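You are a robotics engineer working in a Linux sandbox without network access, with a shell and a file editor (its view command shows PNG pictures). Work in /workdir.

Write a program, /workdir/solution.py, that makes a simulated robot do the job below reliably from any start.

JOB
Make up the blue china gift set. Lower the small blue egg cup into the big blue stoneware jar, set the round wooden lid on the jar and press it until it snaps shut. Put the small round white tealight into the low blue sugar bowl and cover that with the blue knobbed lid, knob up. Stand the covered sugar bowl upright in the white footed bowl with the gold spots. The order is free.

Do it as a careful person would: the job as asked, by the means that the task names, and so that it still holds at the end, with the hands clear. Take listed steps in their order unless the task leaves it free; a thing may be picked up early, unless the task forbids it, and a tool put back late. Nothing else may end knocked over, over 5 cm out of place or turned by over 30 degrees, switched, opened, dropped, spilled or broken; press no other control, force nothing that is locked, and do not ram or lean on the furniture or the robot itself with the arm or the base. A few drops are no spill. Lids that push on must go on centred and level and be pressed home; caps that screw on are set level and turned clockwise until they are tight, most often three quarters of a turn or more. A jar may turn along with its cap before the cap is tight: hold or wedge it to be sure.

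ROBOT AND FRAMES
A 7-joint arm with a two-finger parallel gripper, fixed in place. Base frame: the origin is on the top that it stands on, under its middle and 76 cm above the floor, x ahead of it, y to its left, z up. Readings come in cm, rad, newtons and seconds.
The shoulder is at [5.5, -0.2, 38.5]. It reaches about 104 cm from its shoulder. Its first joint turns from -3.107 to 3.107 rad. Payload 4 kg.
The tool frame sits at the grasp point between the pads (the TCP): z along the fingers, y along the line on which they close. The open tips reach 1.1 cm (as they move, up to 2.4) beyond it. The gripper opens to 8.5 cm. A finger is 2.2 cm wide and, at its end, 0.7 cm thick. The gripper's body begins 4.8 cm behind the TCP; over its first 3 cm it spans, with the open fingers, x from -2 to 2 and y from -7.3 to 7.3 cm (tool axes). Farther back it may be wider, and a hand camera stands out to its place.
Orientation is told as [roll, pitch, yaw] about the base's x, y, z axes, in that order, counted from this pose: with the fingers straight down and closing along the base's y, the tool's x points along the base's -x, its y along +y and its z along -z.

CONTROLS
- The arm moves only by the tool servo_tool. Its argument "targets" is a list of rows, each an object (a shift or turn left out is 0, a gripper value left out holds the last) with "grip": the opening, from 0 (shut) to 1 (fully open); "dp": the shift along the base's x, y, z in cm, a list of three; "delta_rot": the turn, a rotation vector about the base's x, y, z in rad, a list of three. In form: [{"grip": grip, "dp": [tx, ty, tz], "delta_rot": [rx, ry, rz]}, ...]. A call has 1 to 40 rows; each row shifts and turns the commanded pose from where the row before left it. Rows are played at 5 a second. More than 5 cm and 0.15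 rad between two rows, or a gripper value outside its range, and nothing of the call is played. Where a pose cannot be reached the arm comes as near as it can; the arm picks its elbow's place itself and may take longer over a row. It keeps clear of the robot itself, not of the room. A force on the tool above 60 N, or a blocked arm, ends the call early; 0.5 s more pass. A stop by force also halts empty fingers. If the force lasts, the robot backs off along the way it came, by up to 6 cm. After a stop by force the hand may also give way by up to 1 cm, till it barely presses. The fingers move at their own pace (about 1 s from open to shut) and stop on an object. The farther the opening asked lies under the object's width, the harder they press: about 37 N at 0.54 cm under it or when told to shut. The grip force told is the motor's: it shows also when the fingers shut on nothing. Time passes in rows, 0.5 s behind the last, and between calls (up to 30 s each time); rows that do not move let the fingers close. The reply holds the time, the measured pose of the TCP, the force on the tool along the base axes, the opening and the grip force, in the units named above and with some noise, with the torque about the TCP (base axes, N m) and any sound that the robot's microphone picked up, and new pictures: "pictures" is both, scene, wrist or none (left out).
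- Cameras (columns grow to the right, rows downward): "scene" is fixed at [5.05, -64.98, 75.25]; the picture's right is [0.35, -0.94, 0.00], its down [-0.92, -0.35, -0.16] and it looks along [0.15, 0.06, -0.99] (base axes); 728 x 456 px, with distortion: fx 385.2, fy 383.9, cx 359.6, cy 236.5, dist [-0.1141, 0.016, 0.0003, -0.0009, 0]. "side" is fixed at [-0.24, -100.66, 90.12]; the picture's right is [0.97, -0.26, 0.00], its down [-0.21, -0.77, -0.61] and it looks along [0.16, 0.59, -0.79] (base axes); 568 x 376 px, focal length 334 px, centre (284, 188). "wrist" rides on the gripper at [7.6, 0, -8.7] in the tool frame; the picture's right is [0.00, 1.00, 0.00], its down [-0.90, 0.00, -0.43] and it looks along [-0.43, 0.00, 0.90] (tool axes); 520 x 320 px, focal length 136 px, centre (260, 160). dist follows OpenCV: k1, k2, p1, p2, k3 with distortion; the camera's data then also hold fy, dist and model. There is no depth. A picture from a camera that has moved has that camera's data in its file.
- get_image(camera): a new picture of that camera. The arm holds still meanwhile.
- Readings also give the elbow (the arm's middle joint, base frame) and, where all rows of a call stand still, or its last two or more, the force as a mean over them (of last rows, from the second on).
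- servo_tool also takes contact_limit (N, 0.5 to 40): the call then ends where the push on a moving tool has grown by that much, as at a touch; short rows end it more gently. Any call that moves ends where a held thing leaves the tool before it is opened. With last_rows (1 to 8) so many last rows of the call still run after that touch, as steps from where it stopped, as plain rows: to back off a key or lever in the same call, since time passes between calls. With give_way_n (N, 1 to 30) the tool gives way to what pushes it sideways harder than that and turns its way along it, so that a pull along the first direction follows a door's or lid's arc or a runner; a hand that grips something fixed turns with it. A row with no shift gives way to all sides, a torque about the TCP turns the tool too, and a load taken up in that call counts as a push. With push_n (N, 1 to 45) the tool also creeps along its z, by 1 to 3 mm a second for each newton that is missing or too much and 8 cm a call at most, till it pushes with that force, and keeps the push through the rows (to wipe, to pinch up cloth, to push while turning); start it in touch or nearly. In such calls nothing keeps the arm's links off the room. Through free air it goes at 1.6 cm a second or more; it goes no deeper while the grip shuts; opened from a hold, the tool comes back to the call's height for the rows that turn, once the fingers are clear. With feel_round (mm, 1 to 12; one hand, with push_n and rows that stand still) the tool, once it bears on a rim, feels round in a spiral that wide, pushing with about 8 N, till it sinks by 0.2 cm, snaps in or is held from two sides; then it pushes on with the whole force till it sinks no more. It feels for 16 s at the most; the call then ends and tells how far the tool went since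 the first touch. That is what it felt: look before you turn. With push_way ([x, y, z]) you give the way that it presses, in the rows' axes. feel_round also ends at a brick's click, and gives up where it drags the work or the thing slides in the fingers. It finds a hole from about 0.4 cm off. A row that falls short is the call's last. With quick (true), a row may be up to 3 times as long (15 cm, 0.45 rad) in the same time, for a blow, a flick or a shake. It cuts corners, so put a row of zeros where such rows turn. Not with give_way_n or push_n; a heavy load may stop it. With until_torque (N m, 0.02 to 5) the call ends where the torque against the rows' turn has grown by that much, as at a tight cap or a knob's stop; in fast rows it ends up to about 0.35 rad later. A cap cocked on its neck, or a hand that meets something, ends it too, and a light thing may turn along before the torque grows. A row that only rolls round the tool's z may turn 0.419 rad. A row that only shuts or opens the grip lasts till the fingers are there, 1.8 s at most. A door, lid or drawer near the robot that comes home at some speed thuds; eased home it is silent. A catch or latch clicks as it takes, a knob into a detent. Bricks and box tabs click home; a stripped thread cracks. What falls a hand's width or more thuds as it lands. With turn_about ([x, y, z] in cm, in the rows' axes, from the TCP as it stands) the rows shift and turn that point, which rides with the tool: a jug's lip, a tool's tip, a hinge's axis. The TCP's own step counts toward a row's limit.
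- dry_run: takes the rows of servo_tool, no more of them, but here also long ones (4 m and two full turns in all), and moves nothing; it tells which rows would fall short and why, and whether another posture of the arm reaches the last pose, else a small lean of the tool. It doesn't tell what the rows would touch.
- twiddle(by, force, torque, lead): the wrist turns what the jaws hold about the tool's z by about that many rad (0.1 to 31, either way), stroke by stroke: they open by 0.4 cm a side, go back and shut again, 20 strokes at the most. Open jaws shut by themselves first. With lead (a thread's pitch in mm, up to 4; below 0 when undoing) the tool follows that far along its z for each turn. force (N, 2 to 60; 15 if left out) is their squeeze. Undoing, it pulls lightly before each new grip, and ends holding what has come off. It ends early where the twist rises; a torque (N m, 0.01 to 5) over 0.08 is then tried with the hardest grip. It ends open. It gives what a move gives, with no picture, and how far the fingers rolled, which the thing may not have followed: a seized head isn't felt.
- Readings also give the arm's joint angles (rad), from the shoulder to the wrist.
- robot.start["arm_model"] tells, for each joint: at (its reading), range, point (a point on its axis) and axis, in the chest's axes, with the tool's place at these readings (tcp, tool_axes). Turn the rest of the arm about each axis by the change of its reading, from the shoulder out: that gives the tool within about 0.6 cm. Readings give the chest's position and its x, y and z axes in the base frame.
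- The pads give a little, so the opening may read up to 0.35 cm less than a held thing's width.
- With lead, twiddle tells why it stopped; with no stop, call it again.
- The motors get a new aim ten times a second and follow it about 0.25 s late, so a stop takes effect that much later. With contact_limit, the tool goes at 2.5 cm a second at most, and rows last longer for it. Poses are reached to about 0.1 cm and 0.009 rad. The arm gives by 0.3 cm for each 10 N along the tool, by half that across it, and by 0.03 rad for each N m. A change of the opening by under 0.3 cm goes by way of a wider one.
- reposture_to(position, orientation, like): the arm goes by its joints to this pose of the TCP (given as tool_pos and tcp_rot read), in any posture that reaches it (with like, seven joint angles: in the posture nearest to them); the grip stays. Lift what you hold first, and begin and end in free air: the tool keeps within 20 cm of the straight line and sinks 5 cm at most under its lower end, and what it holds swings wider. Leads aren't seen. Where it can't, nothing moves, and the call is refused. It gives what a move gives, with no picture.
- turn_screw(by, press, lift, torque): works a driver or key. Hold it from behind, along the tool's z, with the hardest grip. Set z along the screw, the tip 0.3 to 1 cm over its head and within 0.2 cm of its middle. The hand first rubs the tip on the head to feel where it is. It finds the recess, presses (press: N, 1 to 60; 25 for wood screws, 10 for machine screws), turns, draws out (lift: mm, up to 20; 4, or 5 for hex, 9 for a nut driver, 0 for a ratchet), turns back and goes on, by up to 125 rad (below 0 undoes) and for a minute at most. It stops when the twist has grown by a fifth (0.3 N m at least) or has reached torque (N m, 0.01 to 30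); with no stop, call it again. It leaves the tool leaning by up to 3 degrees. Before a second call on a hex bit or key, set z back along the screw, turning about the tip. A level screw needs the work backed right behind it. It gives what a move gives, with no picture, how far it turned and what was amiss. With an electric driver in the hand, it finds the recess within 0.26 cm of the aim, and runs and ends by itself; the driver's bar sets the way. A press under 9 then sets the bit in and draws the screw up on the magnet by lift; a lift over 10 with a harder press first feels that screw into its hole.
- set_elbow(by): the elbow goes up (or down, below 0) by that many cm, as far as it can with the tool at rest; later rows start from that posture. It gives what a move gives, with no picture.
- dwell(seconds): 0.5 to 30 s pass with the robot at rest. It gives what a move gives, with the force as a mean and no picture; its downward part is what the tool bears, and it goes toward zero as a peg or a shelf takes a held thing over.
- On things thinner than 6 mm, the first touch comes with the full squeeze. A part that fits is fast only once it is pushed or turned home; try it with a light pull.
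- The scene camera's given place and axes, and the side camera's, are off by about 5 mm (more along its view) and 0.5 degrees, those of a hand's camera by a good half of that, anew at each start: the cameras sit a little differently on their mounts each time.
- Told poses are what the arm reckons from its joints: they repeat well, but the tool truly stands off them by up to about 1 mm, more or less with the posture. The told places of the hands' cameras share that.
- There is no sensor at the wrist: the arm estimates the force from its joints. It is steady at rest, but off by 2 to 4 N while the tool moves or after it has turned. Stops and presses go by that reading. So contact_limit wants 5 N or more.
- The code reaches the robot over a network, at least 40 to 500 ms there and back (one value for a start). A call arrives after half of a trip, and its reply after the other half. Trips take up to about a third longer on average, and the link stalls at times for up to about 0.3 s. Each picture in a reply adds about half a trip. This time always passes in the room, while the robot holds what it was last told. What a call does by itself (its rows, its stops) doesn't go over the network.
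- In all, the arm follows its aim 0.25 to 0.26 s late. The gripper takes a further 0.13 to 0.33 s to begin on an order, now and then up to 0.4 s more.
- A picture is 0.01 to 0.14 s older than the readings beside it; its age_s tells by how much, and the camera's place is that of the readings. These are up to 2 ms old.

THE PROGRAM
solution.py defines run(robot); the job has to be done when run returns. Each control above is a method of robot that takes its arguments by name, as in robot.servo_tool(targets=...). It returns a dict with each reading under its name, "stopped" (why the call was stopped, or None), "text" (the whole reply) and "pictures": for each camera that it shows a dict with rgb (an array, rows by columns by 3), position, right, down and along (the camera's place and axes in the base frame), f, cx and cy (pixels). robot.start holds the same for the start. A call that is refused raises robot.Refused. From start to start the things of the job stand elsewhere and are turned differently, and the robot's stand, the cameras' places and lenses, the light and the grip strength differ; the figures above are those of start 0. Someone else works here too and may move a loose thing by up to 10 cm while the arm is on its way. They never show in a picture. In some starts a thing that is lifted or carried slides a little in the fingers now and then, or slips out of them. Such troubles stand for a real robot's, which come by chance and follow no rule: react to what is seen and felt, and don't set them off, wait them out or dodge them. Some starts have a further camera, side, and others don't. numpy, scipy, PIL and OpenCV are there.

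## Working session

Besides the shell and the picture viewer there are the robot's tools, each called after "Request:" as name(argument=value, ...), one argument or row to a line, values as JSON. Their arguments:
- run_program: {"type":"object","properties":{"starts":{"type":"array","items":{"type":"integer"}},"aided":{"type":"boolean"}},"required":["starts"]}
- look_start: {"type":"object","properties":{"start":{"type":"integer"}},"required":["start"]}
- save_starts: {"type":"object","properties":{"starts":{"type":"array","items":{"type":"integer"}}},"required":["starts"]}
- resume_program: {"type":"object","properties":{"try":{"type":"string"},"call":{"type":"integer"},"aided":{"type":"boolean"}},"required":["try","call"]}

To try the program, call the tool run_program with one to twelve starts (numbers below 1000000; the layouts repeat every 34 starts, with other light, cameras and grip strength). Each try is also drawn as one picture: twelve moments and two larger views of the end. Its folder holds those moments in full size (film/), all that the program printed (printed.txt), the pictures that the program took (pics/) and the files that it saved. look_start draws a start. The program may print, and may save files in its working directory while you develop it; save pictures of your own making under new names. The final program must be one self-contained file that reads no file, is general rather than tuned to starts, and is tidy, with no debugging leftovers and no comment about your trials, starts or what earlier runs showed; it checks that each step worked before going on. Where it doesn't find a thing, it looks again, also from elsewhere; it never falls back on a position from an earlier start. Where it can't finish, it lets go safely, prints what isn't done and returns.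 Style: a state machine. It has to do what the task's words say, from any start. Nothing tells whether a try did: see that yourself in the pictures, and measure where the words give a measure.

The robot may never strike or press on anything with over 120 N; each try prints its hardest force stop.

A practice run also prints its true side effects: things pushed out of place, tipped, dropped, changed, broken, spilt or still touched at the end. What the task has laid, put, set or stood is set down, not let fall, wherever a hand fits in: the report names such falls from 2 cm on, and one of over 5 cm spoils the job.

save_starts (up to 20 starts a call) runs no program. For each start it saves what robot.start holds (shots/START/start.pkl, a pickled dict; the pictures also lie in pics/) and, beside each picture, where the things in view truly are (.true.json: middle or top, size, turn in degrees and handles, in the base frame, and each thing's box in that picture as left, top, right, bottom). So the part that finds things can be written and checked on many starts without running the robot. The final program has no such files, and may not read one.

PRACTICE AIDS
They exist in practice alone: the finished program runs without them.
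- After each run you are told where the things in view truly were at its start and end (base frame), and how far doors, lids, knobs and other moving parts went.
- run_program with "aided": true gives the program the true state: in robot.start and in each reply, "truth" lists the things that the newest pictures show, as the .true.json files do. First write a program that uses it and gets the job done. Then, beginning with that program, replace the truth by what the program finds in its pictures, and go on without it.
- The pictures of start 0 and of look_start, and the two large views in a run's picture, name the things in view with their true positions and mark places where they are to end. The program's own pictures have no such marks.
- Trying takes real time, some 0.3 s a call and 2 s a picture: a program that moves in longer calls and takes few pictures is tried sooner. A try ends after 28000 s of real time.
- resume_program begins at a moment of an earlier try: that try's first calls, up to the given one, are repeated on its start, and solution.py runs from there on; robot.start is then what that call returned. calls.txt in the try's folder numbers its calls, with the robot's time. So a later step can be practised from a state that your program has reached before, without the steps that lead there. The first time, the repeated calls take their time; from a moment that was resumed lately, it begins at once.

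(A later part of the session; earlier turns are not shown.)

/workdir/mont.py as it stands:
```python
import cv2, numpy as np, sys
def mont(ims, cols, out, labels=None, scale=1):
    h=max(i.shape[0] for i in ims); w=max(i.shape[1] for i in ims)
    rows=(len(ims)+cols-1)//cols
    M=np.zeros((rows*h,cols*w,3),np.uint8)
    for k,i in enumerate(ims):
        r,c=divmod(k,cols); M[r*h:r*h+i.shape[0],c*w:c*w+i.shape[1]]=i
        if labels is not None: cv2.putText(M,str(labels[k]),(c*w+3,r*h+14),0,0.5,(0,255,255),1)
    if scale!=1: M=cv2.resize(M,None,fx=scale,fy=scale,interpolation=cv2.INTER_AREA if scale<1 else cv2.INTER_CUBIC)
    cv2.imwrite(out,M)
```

View /workdir/v/a.png

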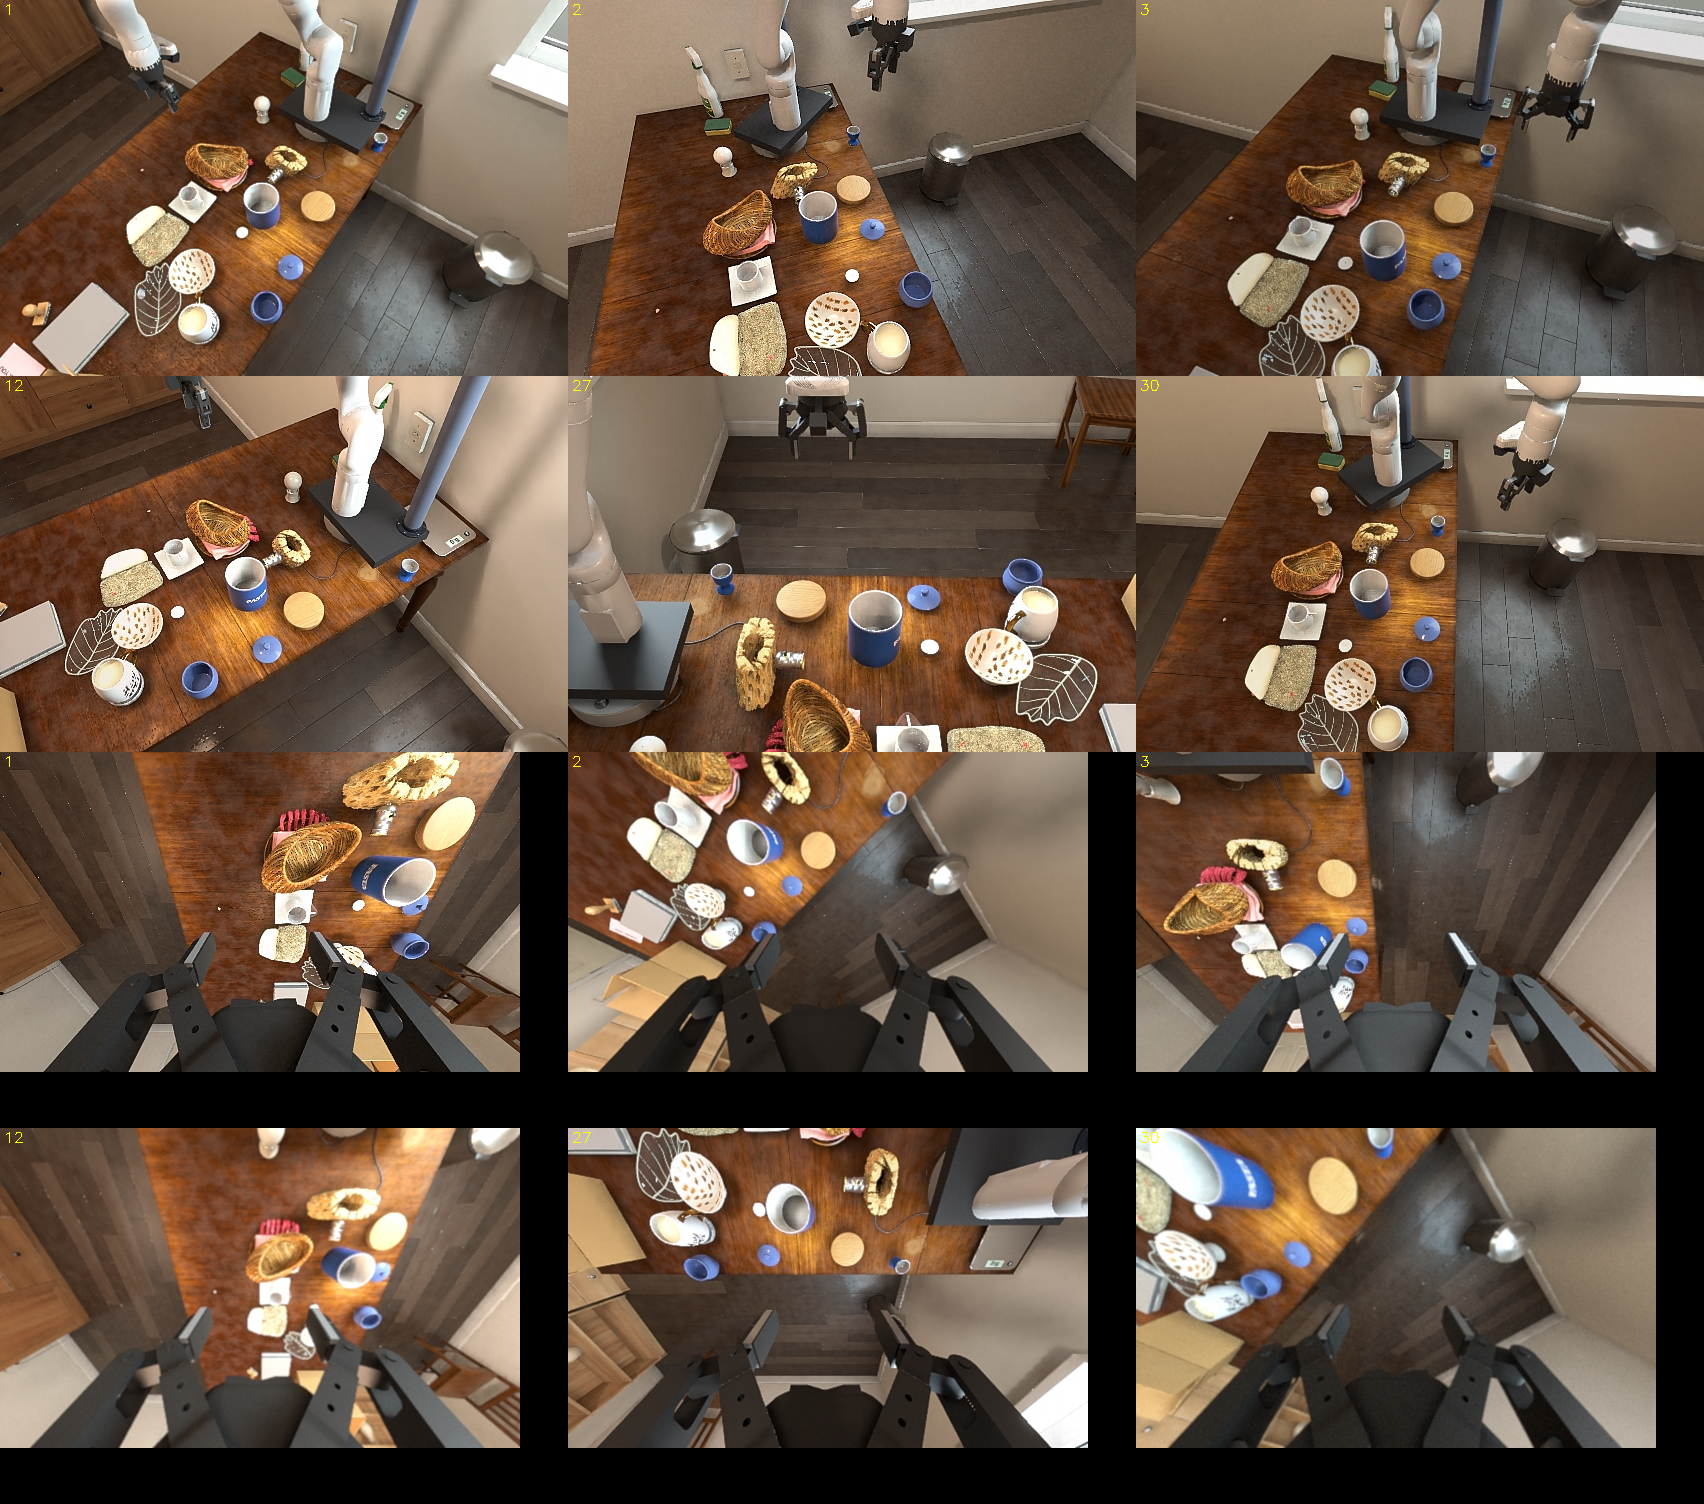

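```bash
mkdir -p /workdir/dev && cd /workdir && cat > dev/base.py <<'E'
import math, pickle
import numpy as np, cv2
from scipy.spatial.transform import Rotation as Rot
DOWN = np.diag([-1.0, 1.0, -1.0])
def rot_of(rpy): return Rot.from_euler('xyz', rpy).as_matrix() @ DOWN
def rpy_of(R): return Rot.from_matrix(R @ DOWN.T).as_euler('xyz')
def unit(v):
    v=np.asarray(v,float); return v/np.linalg.norm(v)
def frame(z, x):
    z=unit(z); x=np.asarray(x,float); x=unit(x-z*(x@z)); return np.column_stack([x,np.cross(z,x),z])
def dirv(a): return np.array([math.cos(a),math.sin(a),0.0])
class Arm:
    def __init__(s, robot):
        s.r=robot; s.log=[]; s.take(robot.start); s.sync()
    def take(s, rep):
        s.last=rep; s.p=np.array(rep['tool_pos'],float); s.R=rot_of(rep['tcp_rot']); return rep
    def sync(s): s.cp=s.p.copy(); s.cR=s.R.copy()
    def rows(s, p, R, step=4.0, turn=0.14, p0=None, R0=None):
        p0=s.cp if p0 is None else p0; R0=s.cR if R0 is None else R0
        dp=np.asarray(p,float)-p0; rv=Rot.from_matrix(R@R0.T).as_rotvec()
        n=max(1,math.ceil(np.linalg.norm(dp)/step),math.ceil(np.linalg.norm(rv)/turn))
        return [{'dp':(dp/n).tolist(),'delta_rot':(rv/n).tolist()} for _ in range(n)]
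    def move(s, p=None, R=None, grip=None, step=4.0, turn=0.14, still=0, say=False, **kw):
        p=s.cp if p is None else np.asarray(p,float); R=s.cR if R is None else R
        rows=s.rows(p,R,step,turn)+[{} for _ in range(still)]
        if grip is not None: rows[0]['grip']=grip
        for i in range(0,len(rows),40):
            rep=s.take(s.r.servo_tool(targets=rows[i:i+40],**kw))
            if rep['stopped']: break
        s.cp=p.copy(); s.cR=R.copy()
        err=s.p-p; er=Rot.from_matrix(s.R@R.T).magnitude()
        if say or rep['stopped'] or np.linalg.norm(err)>0.3: s.show('move err %s %.3f'%(err.round(2),er))
        if rep['stopped'] or np.linalg.norm(err)>1: s.sync()
        return rep
    def show(s,tag=''):
        r=s.last
        extra={k:v for k,v in r.items() if k not in ('text','pictures','truth','time_s','tool_pos','tcp_rot','ft_force','wrist_torque','finger_gap','grip_force','joint angles','elbow','chest position','chest axes','stopped','arm_model')}
        print(tag,'p',r['tool_pos'],'F',r['ft_force'],'T',r['wrist_torque'],'gap',r['finger_gap'],r['grip_force'],'stop',r['stopped'],extra or '')
    def grip(s,g,n=1):
        return s.take(s.r.servo_tool(targets=[{'grip':g}]+[{} for _ in range(n-1)]))
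    def pic(s,cam='wrist',tag=''):
        rep=s.r.get_image(camera=cam); s.log.append((tag,cam,rep['pictures'][cam],s.p.copy(),s.R.copy(),rep.get('truth'),s.last['finger_gap']))
        s.note(rep); return rep
    T={}
    def note(s,rep):
        t=rep.get('truth')
        if t:
            for th in (t['things'] if isinstance(t,dict) else t): s.T[th['name']]=th
    def save(s): pickle.dump(s.log,open('log.pkl','wb'))
E
cat > dev/e1.py <<'E'
def run(robot):
    a=Arm(robot); a.note(robot.start)
    print(type(robot.start['truth']), list(a.T))
    try:
        R0=a.R.copy()
        for n,h in [('blue egg cup',11),('lid',7),('sugar bowl lid',7),('sugar bowl',10),('footed bowl',16),('tealight',16),('stoneware jar',16)]:
            c=np.array(a.T[n]['centre'])
            a.move([a.cp[0],a.cp[1],25])
            a.move([c[0]+5,c[1],25]); rep=a.move([c[0]+5,c[1],h],say=True); a.pic(tag=n)
        print(rep['text'])
        a.move([a.cp[0],a.cp[1],30])
        a.move([38,-40,30])
        R=frame([-0.5,0,-0.87],[-1,0,0])
        print(robot.dry_run(targets=a.rows([38,-40,30],R))['text'])
        R=frame([-1,0,-0.5],[-1,0,0])
        print(robot.dry_run(targets=a.rows([38,-40,30],R)))
        a.move([38,-40,30],R,say=True)
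        for n in ['lid','sugar bowl lid','sugar bowl','blue egg cup']:
            c=np.array(a.T[n]['centre'])
            a.move([36,c[1],10])
            a.move([35,c[1],-6],say=True); a.pic(tag=n+' side')
            print(a.last['joint angles'])
            a.move([36,c[1],10])
        a.pic('side')
    finally: a.save()
E
cat dev/base.py dev/e1.py > solution.py
```

```text
(no output)
```

Request:
run_program(
  starts=[0],
  aided=true,
)

```text
start 0: the program ran to its end; ended at 86 s after 50 calls; force stops 0; side effects: none; picture: runs/003_start0/film.png
truly, at the start (base frame, cm): blue egg cup middle [25.5, -16.1, 3.1], turned -85.0 degrees; stoneware jar middle [4.2, -50.0, 6.1], turned -62.0 degrees; tealight middle [7.7, -61.5, 0.9], turned -102.0 degrees; sugar bowl middle [23.6, -68.4, 3.3], turned -66.0 degrees; sugar bowl lid middle [21.6, -50.6, 1.8], turned 166.0 degrees; footed bowl middle [2.3, -76.2, 3.4], turned 90.0 degrees; lid middle [20.0, -35.0, 1.4], turned 90.0 degrees; driftwood lamp middle [1.1, -30.6, 4.3], turned -2.0 degrees
truly, at the end (base frame, cm): blue egg cup middle [25.5, -16.1, 3.1], turned -85.0 degrees; stoneware jar middle [4.2, -50.0, 6.1], turned -62.0 degrees; tealight middle [7.7, -61.5, 0.9], turned -102.0 degrees; sugar bowl middle [23.6, -68.4, 3.3], turned -66.0 degrees; sugar bowl lid middle [21.6, -50.6, 1.8], turned 166.0 degrees; footed bowl middle [2.3, -76.2, 3.4], turned 90.0 degrees; lid middle [20.0, -35.0, 1.4], turned 90.0 degrees; driftwood lamp middle [1.1, -30.6, 4.3], turned -2.0 degrees; parcel scale middle [16.5, 20.0, 0.9], turned 90.0 degrees; lamp cord middle [0.2, 4.5, 0.4]; parcel scale tare button middle [25.1, 25.5, 1.9], slid to -0.0 (shut 0.0, open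 0.2)
truly, parts that move: parcel scale tare button slides from 0 (shut) to 2 (open) mm: -0 at the start, -0 to -0 on the way, -0 at the end; right long flap turns from 0 (shut) to 150 (open) degrees: 104 at the start, 104 to 104 on the way, 104 at the end; lamp switch slides from 0 (shut) to 7 (open) mm: 0 at the start, 0 to 0 on the way, 0 at the end
34.86, -35.02, -5.99] F [-1.0, 1.0, -0.4] T [-0.09, -0.04, 0.34] gap 8.53 0.0 stop None {"joints allow a turn about the tool's z of": [0.698, -5.934]}
[-0.377, 1.737, 0.681, 0.667, -0.195, 1.634, -2.48]
move err [-0.31  3.04  0.01] 0.147 p [35.69, -47.56, 10.01] F [0.1, 0.0, 0.5] T [0.1, -0.21, 0.18] gap 8.53 0.1 stop None {'out of reach, approached as far as the arm can': 'row 4 (row 4: joint 6 at its end (1 is at the shoulder); short by 3.0 cm and 0.0 rad)', "joints allow a turn about the tool's z of": [0.698, -5.236]}
move err [ 0.63  2.92 15.27] 0.004 p [35.63, -47.68, 9.27] F [-0.5, 0.4, 0.6] T [-0.06, -0.13, 0.26] gap 8.53 0.1 stop None {'out of reach, approached as far as the arm can': 'row 1 (row 1: joint 6 at its end (1 is at the shoulder); short by 2.5 cm and 0.0 rad)', "joints allow a turn about the tool's z of": [0.698, -5.236]}
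[-0.674, 1.679, 0.771, 0.115, -0.084, 2.059, -2.271]
move err [-0.41  2.78 -0.71] 0.003 p [35.59, -47.82, 9.29] F [-0.9, 0.7, 0.3] T [-0.09, -0.09, 0.22] gap 8.53 0.1 stop None {'out of reach, approached as far as the arm can': 'row 1 (row 1: joint 6 at its end (1 is at the shoulder); short by 2.8 cm and 0.0 rad)', "joints allow a turn about the tool's z of": [0.698, -5.236]}
move err [-0.42 20.45 -0.73] 0.001 p [35.58, -47.95, 9.27] F [-0.7, 0.1, 0.6] T [-0.07, -0.07, 0.14] gap 8.53 0.1 stop None {'out of reach, approached as far as the arm can': 'row 1 (row 1: joint 6 at its end (1 is at the shoulder); short by 3.3 cm and 0.0 rad)', "joints allow a turn about the tool's z of": [0.698, -5.236]}
move err [ 0.51 20.36 15.18] 0.002 p [35.51, -48.04, 9.18] F [-0.7, 0.4, 0.6] T [-0.06, -0.05, 0.14] gap 8.53 0.1 stop None {'out of reach, approached as far as the arm can': 'row 1 (row 1: joint 6 at its end (1 is at the shoulder); short by 3.5 cm and 0.0 rad)', "joints allow a turn about the tool's z of": [0.698, -5.236]}
[-0.684, 1.686, 0.771, 0.094, -0.082, 2.063, -2.267]
move err [-0.53 20.21 -0.74] 0.000 p [35.47, -48.19, 9.26] F [-0.8, 0.0, 0.6] T [0.03, -0.07, 0.14] gap 8.53 0.1 stop None {'out of reach, approached as far as the arm can': 'row 1 (row 1: joint 6 at its end (1 is at the shoulder); short by 3.3 cm and 0.0 rad)', "joints allow a turn about the tool's z of": [0.698, -5.236]}
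move err [0.13 0.08 0.04] 0.002 p [35.13, -16.02, -5.96] F [-1.4, 0.5, -0.3] T [-0.11, -0.21, 0.09] gap 8.53 0.1 stop None {"joints allow a turn about the tool's z of": [0.873, -6.283]}
[-0.014, 1.597, 0.543, 1.14, -0.295, 1.426, -2.646]
```

```bash
cd /workdir && ls runs/003_start0 runs/003_start0/pics; head -c 4500 runs/003_start0/printed.txt; python3 -c "
from mont import *
import pickle
L=pickle.load(open('runs/003_start0/log.pkl','rb'))
L=[l for l in L if l[1]=='wrist']
mont([l[2]['rgb'][:,:,::-1] for l in L],3,'v/a.png',[l[0] for l in L])
"
```

```text
runs/003_start0:
calls.txt
film
film.png
log.pkl
pics
printed.txt
solution.py

runs/003_start0/pics:
000_scene.json
000_scene.png
000_side.json
000_side.png
000_wrist.json
000_wrist.png
005_wrist.json
005_wrist.png
010_wrist.json
010_wrist.png
015_wrist.json
015_wrist.png
021_wrist.json
021_wrist.png
026_wrist.json
026_wrist.png
031_wrist.json
031_wrist.png
036_wrist.json
036_wrist.png
046_wrist.json
046_wrist.png
051_wrist.json
051_wrist.png
056_wrist.json
056_wrist.png
061_wrist.json
061_wrist.png
064_side.json
064_side.png
<class 'list'> ['blue egg cup', 'stoneware jar', 'tealight', 'sugar bowl', 'sugar bowl lid', 'footed bowl', 'lid', 'driftwood lamp']
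move err [-0.09  0.02 -0.03] 0.003 p [30.41, -16.08, 10.97] F [-0.1, 0.2, 1.3] T [-0.03, -0.01, 0.13] gap 8.53 0.0 stop None {"joints allow a turn about the tool's z of": [1.745, -6.283]}
move err [0.03 0.05 0.06] 0.002 p [25.03, -34.95, 7.06] F [0.3, 1.0, 1.4] T [-0.17, 0.07, 0.14] gap 8.53 0.0 stop None {"joints allow a turn about the tool's z of": [2.094, -6.283]}
move err [-0.04  0.1  -0.05] 0.003 p [26.56, -50.5, 6.95] F [1.6, 1.1, 0.0] T [-0.28, 0.07, 0.17] gap 8.53 0.2 stop None {"joints allow a turn about the tool's z of": [1.92, -5.76]}
move err [-0.07  0.47 -0.07] 0.005 p [28.53, -67.93, 24.93] F [-0.6, 0.1, 0.6] T [-0.17, -0.38, 0.23] gap 8.53 0.1 stop None {'out of reach, approached as far as the arm can': 'row 5 (row 5: joint 4 at its end (1 is at the shoulder); short by 0.4 cm and 0.0 rad)', "joints allow a turn about the tool's z of": [1.047, -4.887]}
move err [-0.09  0.49  0.02] 0.002 p [28.51, -67.91, 10.02] F [0.4, 0.7, -1.3] T [-0.2, -0.09, 0.11] gap 8.53 0.1 stop None {"joints allow a turn about the tool's z of": [1.222, -5.061]}
move err [-0.06  0.43 -0.02] 0.005 p [28.54, -67.97, 24.98] F [1.0, 0.6, 0.3] T [-0.2, -0.09, 0.11] gap 8.53 0.0 stop None {"joints allow a turn about the tool's z of": [1.047, -4.887]}
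move err [15.02  6.18 -0.06] 0.014 p [22.32, -70.02, 24.94] F [-0.1, -0.1, 0.8] T [-0.04, -0.26, 0.11] gap 8.53 0.0 stop None {'out of reach, approached as far as the arm can': 'row 2 (row 2: joint 4 at its end (1 is at the shoulder); short by 1.0 cm and 0.0 rad)', "joints allow a turn about the tool's z of": [1.222, -4.712]}
move err [9.98 4.3  5.93] 0.007 p [17.28, -71.9, 21.93] F [1.4, 1.2, 1.3] T [-0.37, 0.04, 0.09] gap 8.53 0.1 stop None {'out of reach, approached as far as the arm can': 'row 2 (row 2: joint 4 at its end (1 is at the shoulder); short by 1.3 cm and 0.0 rad)', "joints allow a turn about the tool's z of": [1.222, -4.712]}
move err [-0.07  0.17 -1.07] 0.007 p [17.21, -71.73, 23.93] F [0.3, 0.2, 1.2] T [-0.18, -0.08, -0.19] gap 8.53 0.0 stop None {'out of reach, approached as far as the arm can': 'row 1 (row 1: joint 4 at its end (1 is at the shoulder); short by 1.1 cm and 0.0 rad)', "joints allow a turn about the tool's z of": [1.396, -4.712]}
move err [-0.07 -0.09  0.03] 0.003 p [12.63, -61.59, 16.03] F [1.1, 0.4, 1.0] T [-0.19, 0.13, -0.04] gap 8.53 0.0 stop None {"joints allow a turn about the tool's z of": [1.92, -5.236]}
move err [-0.05  0.03  0.05] 0.003 p [9.15, -49.97, 16.05] F [0.2, 0.8, 0.5] T [-0.32, 0.03, -0.04] gap 8.53 0.1 stop None {"joints allow a turn about the tool's z of": [2.269, -5.585]}
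time_s: 50.4
tool_pos: [9.15, -49.97, 16.05]
tcp_rot: [-0.03, -0.005, 0.0]
ft_force: [0.2, 0.8, 0.5]
wrist_torque: [-0.32, 0.03, -0.04]
finger_gap: 8.53
grip_force: 0.1
joint angles: [-1.171, 0.771, 0.55, 1.689, -0.538, 0.805, -1.176]
elbow: [16.89, -27.49, 68.42]
joints allow a turn about the tool's z of: [2.269, -5.585]
chest position: [0.0, -0.01, 38.47]
chest axes: [[1.0, 0.0, 0.0], [0.0, 1.0, 0.0], [0.0, 0.0, 1.0]]
every row is in reach
{'stopped': None, 'text': 'would fall short: row 8 (row 8: joint 6 at its end (1 is at the shoulder); short by 0.1 cm and 0.14 rad; no clear posture reaches the last pose from here; it does with the tool turned by [-0.122, 0.0, 0.227] rad about the base axes)', 'would fall short': 'row 8 (row 8: joint 6 at its end (1 is at the shoulder); short by 0.1 cm and 0.14 rad; no clear posture reaches the last pose from here; it does with the tool turned by [-0.122, 0.0, 0.227] rad about the base axes)', 'truth': [{'name': 'blue egg cup', 'centre': [25.5, -16.1, 3.1], 'size': [5.0, 5.0, 6.2], 'yaw': -85.0, 'tilt': 0, 'foot_top_z': [0.0, 6.2]}, {'name': 'stoneware jar', 'centre': [4.2, -50.0, 6.1], 'size': [11.1, 11.1, 12.2], 'yaw': -62.0, 'tilt': 0, 'foot_top_z': [0.0, 12.2]}, {'name': 'tealight', 'centre': [7.7, -61.5, 0.9], 'size': [3.8, 3.8, 1.7], 'yaw': -102.0, 'tilt': 0, 'foot_top_z': [0.0, 1.7]}, {'name': 'sugar bowl', 'centre': [23.6, -68.4, 3.3], 'size': [8.9, 8.9, 6.5], 'yaw': -66.0, 'tilt': 0, 'foot_top_z': [0.0, 6.5]}, {'name': 'sugar bowl lid', 'centre': [21.6, -50.6, 1.8], 'size': [7.8, 7.8, 3.6], 'yaw': 166.0, 'tilt': 0, 'foot_top_z': [0.0, 3.6], 'handles': [[21.6, -50.6, 3.2]]}, {'name': 'footed bowl', 'centre': [2.3, -76.2, 3.4], 'size': [13.2, 13.2, 6.9], 'yaw': 90.0, 'tilt': 0, 'foot_top_z': 
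```

View /workdir/v/a.png

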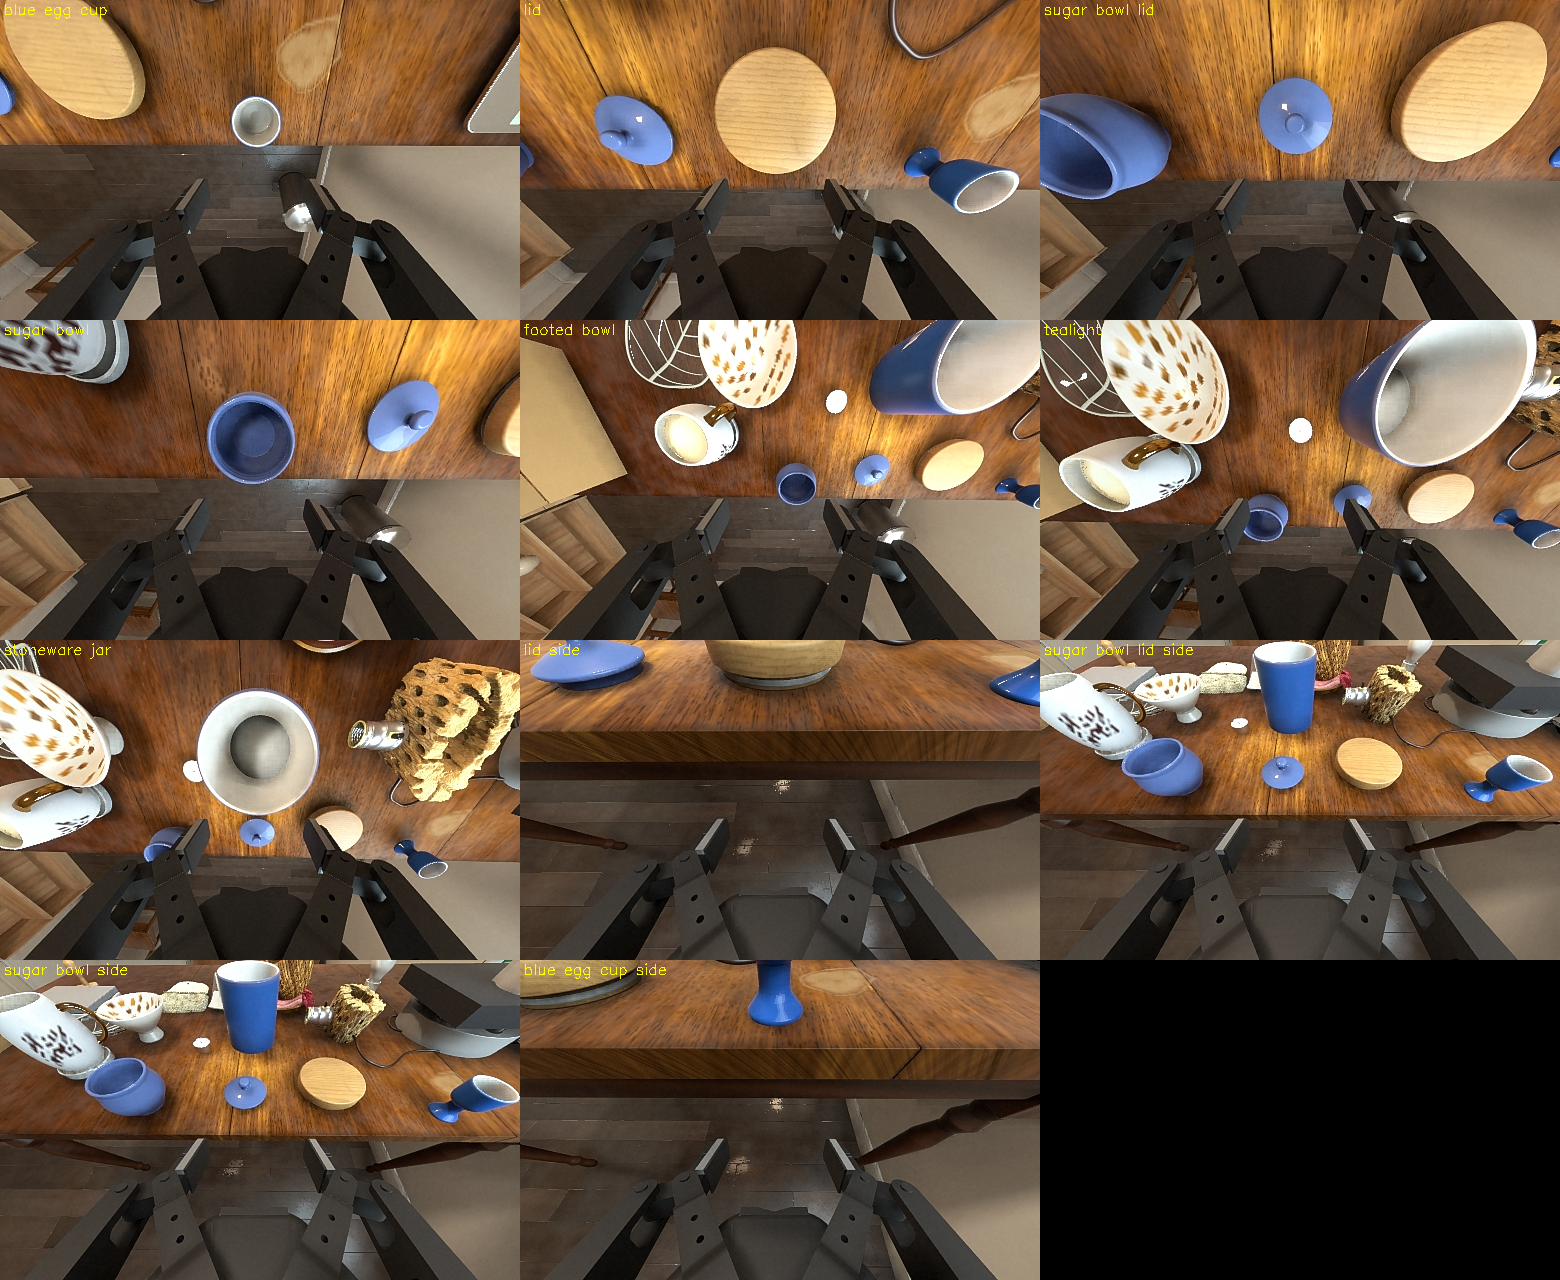

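```bash
cd /workdir && cat > cam.py <<'E'
import numpy as np, cv2
def project(pic, P):
    d=np.asarray(P,float)-pic['position']
    z=d@pic['along']; x=d@pic['right']/z; y=d@pic['down']/z
    if 'dist' in pic:
        k1,k2,p1,p2,k3=pic['dist']; r2=x*x+y*y; g=1+k1*r2+k2*r2**2+k3*r2**3
        x,y=x*g+2*p1*x*y+p2*(r2+2*x*x), y*g+p1*(r2+2*y*y)+2*p2*x*y
    return np.stack([pic['cx']+pic['f']*x, pic['cy']+pic.get('fy',pic['f'])*y],-1)
def plane(pic, o, ex, ey, xs, ys, off=-0.5):
    P=np.asarray(o,float)+xs[None,:,None]*np.asarray(ex,float)+ys[:,None,None]*np.asarray(ey,float)
    uv=(project(pic,P)+off).astype(np.float32)
    return cv2.remap(np.ascontiguousarray(pic['rgb'][:,:,::-1]),uv[...,0],uv[...,1],cv2.INTER_CUBIC)
def virtual(pic, c, half, n=500):
    c=np.asarray(c,float); a=c-pic['position']; D=np.linalg.norm(a); a/=D
    r=np.cross(a,[0,0,1.]) if abs(a[2])<0.97 else pic['right']-a*(a@pic['right']); r/=np.linalg.norm(r); d=np.cross(a,r)
    s=(np.arange(n)+0.5-n/2)*2*half/n
    im=plane(pic,c,r,d,s,s)
    return im, dict(position=pic['position'],along=a,right=r,down=d,f=n/2/half*D,cx=n/2,cy=n/2)
def circle(im,pic,c,r,z,col=(0,255,0),n=90):
    t=np.linspace(0,2*np.pi,n,endpoint=False)
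    uv=project(pic,np.stack([c[0]+r*np.cos(t),c[1]+r*np.sin(t),z+0*t],-1))-0.5
    for u,v in uv: cv2.circle(im,(int(round(u)),int(round(v))),0 if im.shape[0]<300 else 1,col,-1)
E
cat > /tmp/p.py <<'E'
from mont import *; from cam import *
import pickle
L=pickle.load(open('runs/003_start0/log.pkl','rb'))
C={'egg':(25.5,-16.1),'jar':(4.2,-50),'tea':(7.7,-61.5),'bowl':(23.6,-68.4),'cap':(21.6,-50.6),'foot':(2.3,-76.2),'lid':(20,-35)}
M={'egg':[(2.5,6.2),(2.2,6.2),(2.0,0.2),(1.2,1.8),(2.2,4)],'jar':[(5.55,12),(4.9,12.2),(5.55,0.3)],'tea':[(1.9,0),(1.9,1.5)],'bowl':[(3.9,6.5),(3.5,6.5),(4.45,3.5),(3,0)],'cap':[(3.9,0.9),(3.2,0),(0.8,3.2)],'foot':[(6.6,6.9),(2.7,0)],'lid':[(5.75,2.7),(5.75,1.0),(4.9,0)]}
ims=[]
for i,n,h,z in [(7,'lid',7,1),(8,'lid',7,1),(2,'lid',7,1),(7,'cap',5,1),(8,'cap',5,1.5),(1,'cap',5,1.5),(8,'bowl',6,3),(2,'bowl',6,3),(3,'bowl',6,5),(1,'egg',4,3),(0,'egg',4,5),(8,'egg',4,3),(8,'foot',8,3),(6,'foot',8,4),(6,'jar',7,12),(8,'jar',9,6)]:
    im,v=virtual(L[i][2],(*C[n],z),h,380)
    for r,zz in M[n]: circle(im,v,C[n],r,zz,n=36)
    ims.append(im)
mont(ims,4,'v/a.png')
E
PYTHONPATH=. python3 /tmp/p.py
```

```text
Traceback (most recent call last):
  File "/tmp/p.py", line 1, in <module>
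    from mont import *; from cam import *
    ^^^^^^^^^^^^^^^^^^
  File "/workdir/mont.py", line 1, in <module>
    import cv2, numpy as np, sys
ModuleNotFoundError: No module named 'cv2'
```

View /workdir/v/a.png

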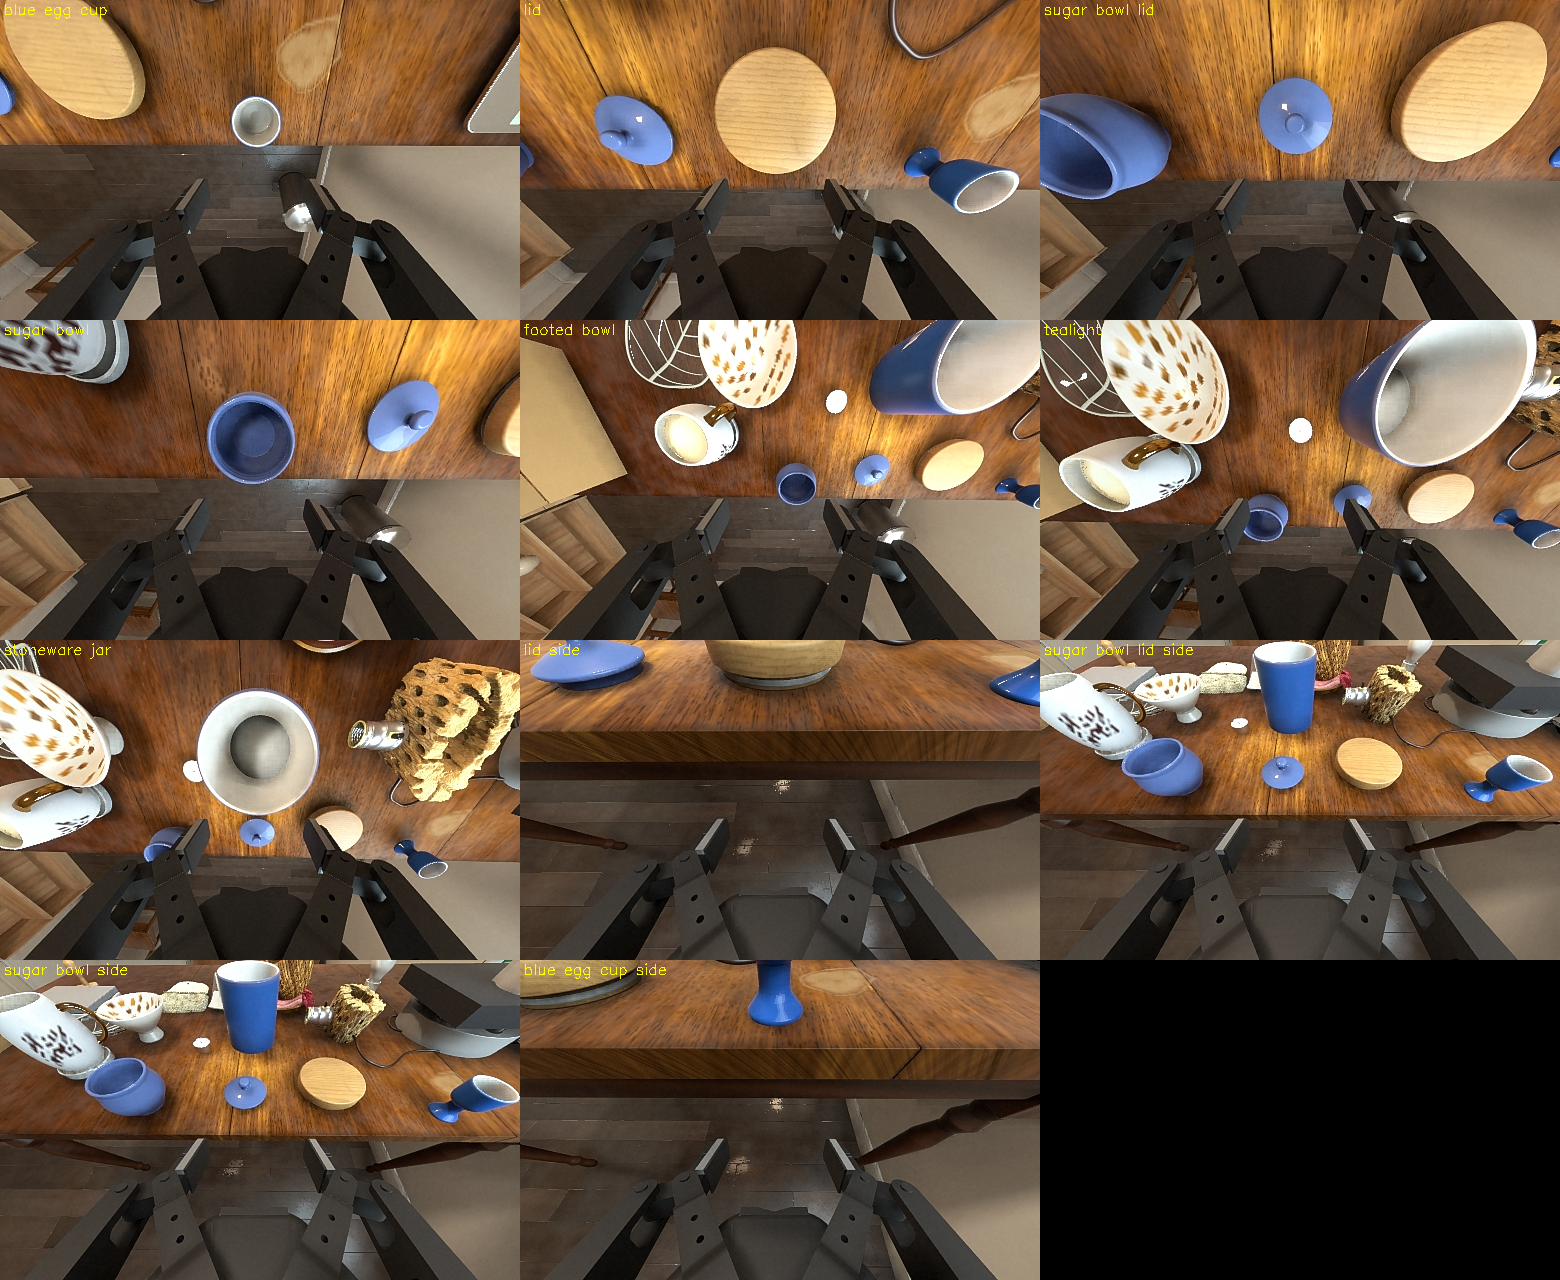

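```bash
cd /workdir && cp /tmp/p.py p.py && rm v/a.png && python3 p.py
```

```text
(no output)
```

View /workdir/v/a.png

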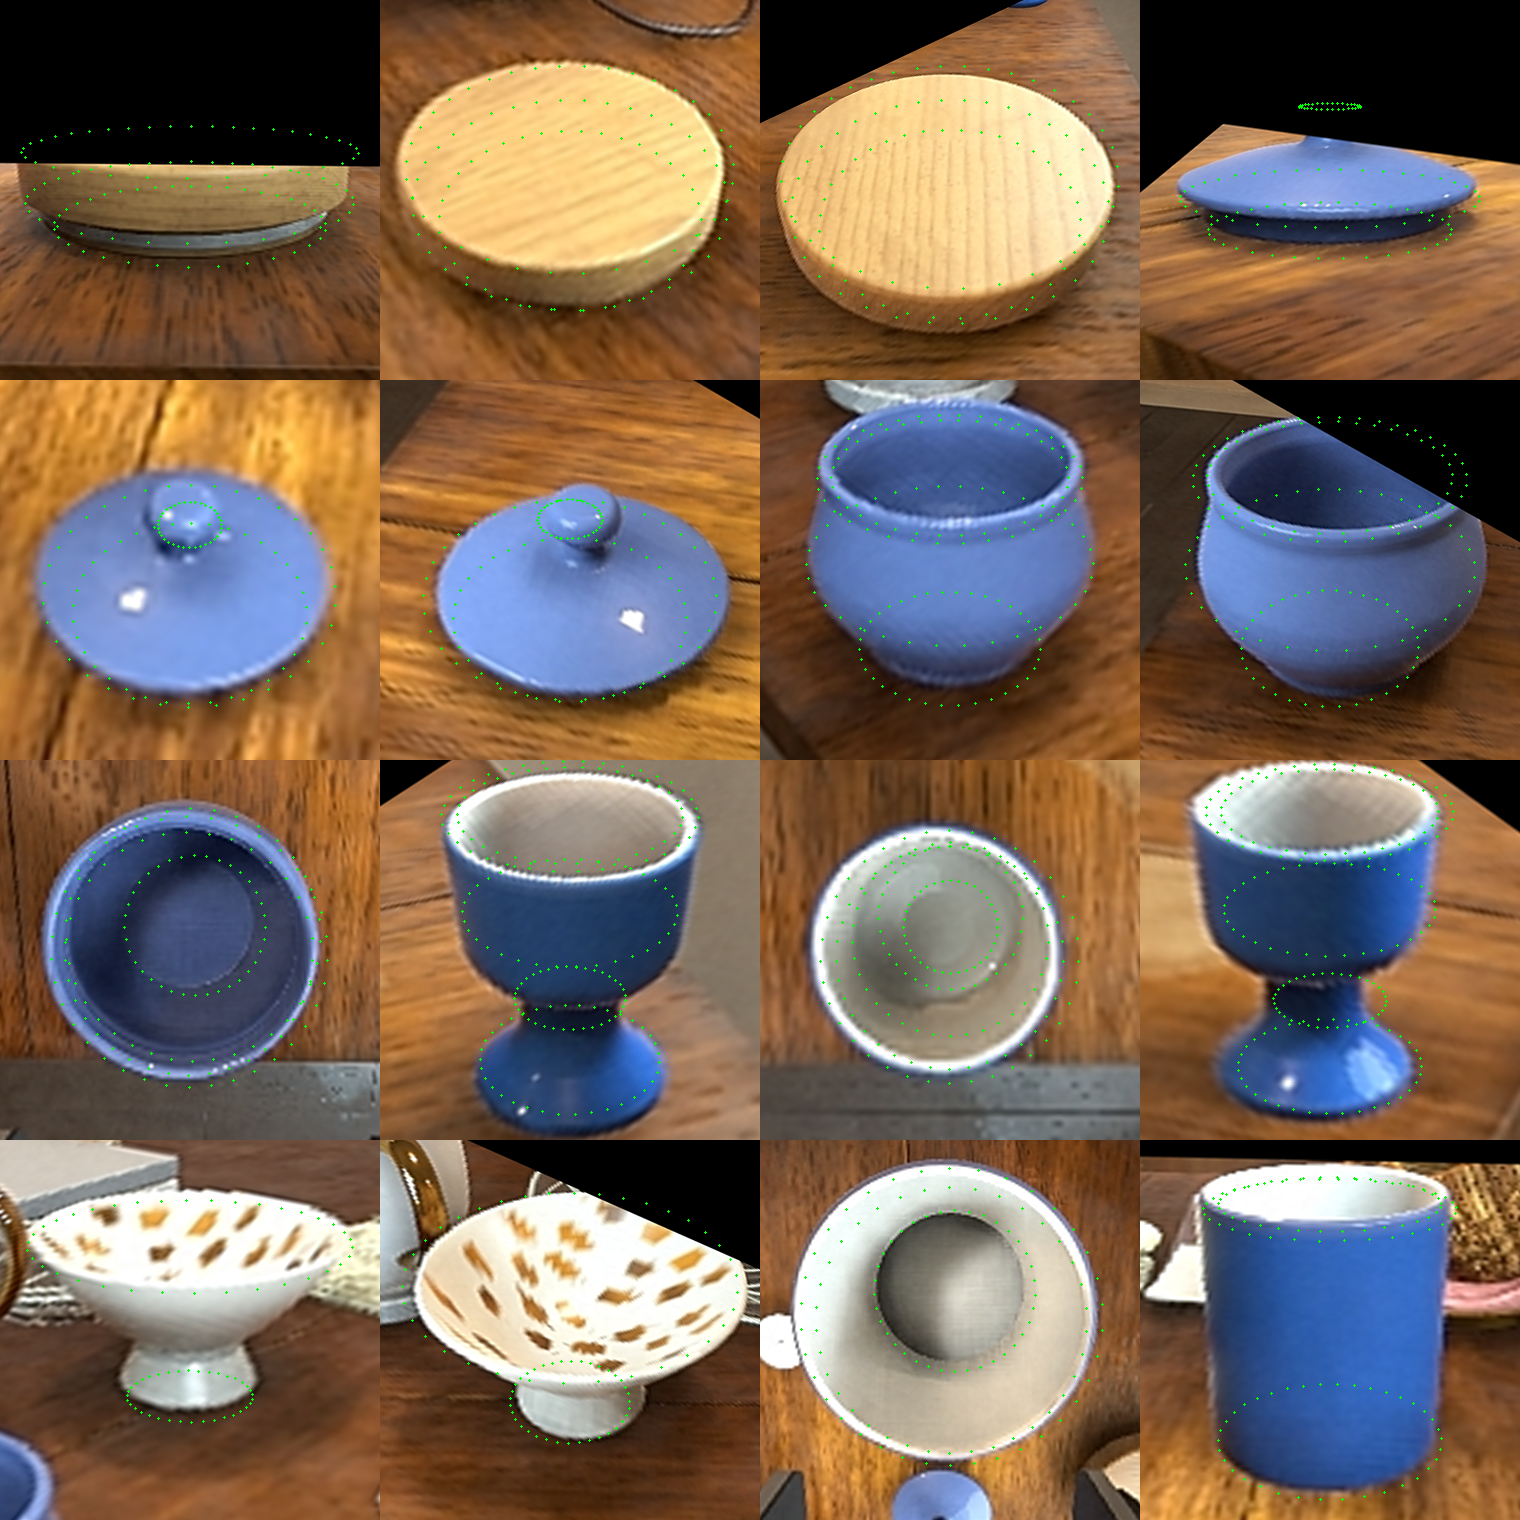

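```bash
cd /workdir && sed -i "s/'stopped','arm_model')}/'stopped','arm_model',\"joints allow a turn about the tool's z of\")}/" dev/base.py && cat > dev/e2.py <<'E'
def run(robot):
    a=Arm(robot); a.note(robot.start)
    try:
        R=frame([0,-1,0],[0,0,-1])
        a.move([8,-50,42],frame([0,0,-1],[0,1,0]),say=True)
        a.move([8,-68,56],R,say=True)
        for g in [1,0.6,0.45,0.3,0.2,0.1,0.0]:
            a.grip(g); a.show('grip %g'%g); a.pic('scene',tag=str(g)); a.pic('wrist',tag=str(g))
        a.move([8,-68,56],frame([0,-1,0],[1,0,0]),say=True); a.pic('scene','edge')
        print(a.last['joint angles'])
    finally: a.save()
E
cat dev/base.py dev/e2.py > solution.py
```

```text
(no output)
```

Request:
run_program(
  starts=[0],
  aided=true,
)

```text
start 0: the program ran to its end; ended at 28 s after 25 calls; force stops 0; side effects: none; picture: runs/004_start0/film.png
truly, at the start (base frame, cm): blue egg cup middle [25.5, -16.1, 3.1], turned -85.0 degrees; stoneware jar middle [4.2, -50.0, 6.1], turned -62.0 degrees; tealight middle [7.7, -61.5, 0.9], turned -102.0 degrees; sugar bowl middle [23.6, -68.4, 3.3], turned -66.0 degrees; sugar bowl lid middle [21.6, -50.6, 1.8], turned 166.0 degrees; footed bowl middle [2.3, -76.2, 3.4], turned 90.0 degrees; lid middle [20.0, -35.0, 1.4], turned 90.0 degrees; driftwood lamp middle [1.1, -30.6, 4.3], turned -2.0 degrees
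truly, at the end (base frame, cm): blue egg cup middle [25.5, -16.1, 3.1], turned -85.0 degrees; stoneware jar middle [4.2, -50.0, 6.1], turned -62.0 degrees; tealight middle [7.7, -61.5, 0.9], turned -102.0 degrees; sugar bowl middle [23.6, -68.4, 3.3], turned -66.0 degrees; sugar bowl lid middle [21.6, -50.6, 1.8], turned 166.0 degrees; footed bowl middle [2.3, -76.2, 3.4], turned 90.0 degrees
move err [-0.03  0.02 -0.07] 0.003 p [7.97, -49.98, 41.93] F [2.4, -0.5, -1.7] T [0.12, 0.34, -0.14] gap 8.53 0.0 stop None 
move err [0.02 0.04 0.02] 0.005 p [8.02, -67.96, 56.02] F [2.6, 0.7, -0.2] T [-0.06, 0.19, -0.21] gap 8.53 0.0 stop None 
grip 1 p [8.04, -67.98, 56.04] F [2.7, 1.0, -0.7] T [-0.25, 0.17, -0.27] gap 8.53 0.1 stop None {'mean force': [2.67, 0.61, -0.09]}
grip 0.6 p [8.04, -67.99, 56.02] F [2.4, 0.7, -0.3] T [-0.19, 0.19, -0.25] gap 5.13 0.1 stop None {'mean force': [2.5, 0.63, -0.27]}
grip 0.45 p [8.04, -67.99, 56.02] F [2.7, 0.6, -0.4] T [-0.19, 0.22, -0.29] gap 3.83 0.0 stop None {'mean force': [2.57, 0.61, -0.42]}
grip 0.3 p [8.04, -67.99, 56.02] F [2.9, 0.5, -0.4] T [-0.2, 0.19, -0.34] gap 2.51 0.0 stop None {'mean force': [2.85, 0.62, -0.44]}
grip 0.2 p [8.04, -67.99, 56.02] F [2.9, 0.4, -0.4] T [-0.2, 0.2, -0.35] gap 1.73 0.0 stop None {'mean force': [2.84, 0.48, -0.36]}
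grip 0.1 p [8.04, -67.99, 56.02] F [2.9, 0.4, -0.3] T [-0.21, 0.19, -0.37] gap 0.89 0.1 stop None {'mean force': [2.86, 0.5, -0.33]}
grip 0 p [8.04, -67.99, 56.02] F [2.8, 0.5, -0.4] T [-0.21, 0.2, -0.34] gap 0.0 30.0 stop None {'mean force': [2.81, 0.55, -0.38]}
move err [0.04 0.07 0.08] 0.004 p [8.04, -67.93, 56.08] F [3.9, -0.3, -1.9] T [-0.33, 0.04, -0.8] gap 0.0 30.2 stop None 
[-2.323, 1.236, -1.808, 1.965, -0.424, -1.267, -3.061]
```

```bash
cd /workdir && cat > p.py <<'E'
from mont import *; from cam import *
import pickle
L=pickle.load(open('runs/004_start0/log.pkl','rb'))
ims=[]
for l in L:
    if l[1]!='scene' or l[0] not in('0.45','0.2','0.1','edge'): continue
    k=36
    ys=np.arange(-8,11 if l[0]=='edge' else 8,1/k); zs=np.arange(-14,3.5,1/k)
    im=plane(l[2],l[3],l[4][:,0 if l[0]=='edge' else 1],l[4][:,2],ys,zs)
    im=(255*(im/255.)**0.6).astype(np.uint8)
    for y in range(-8,11):
        for z in range(-14,4): cv2.circle(im,(int((y+8)*k),int((z+14)*k)),2 if y%5==0 and z%5==0 else 1,(0,255,0) if y and z else (0,0,255),-1)
    ims.append(im)
mont(ims,2,'v/a.png')
E
python3 p.py
```

```text
(no output)
```

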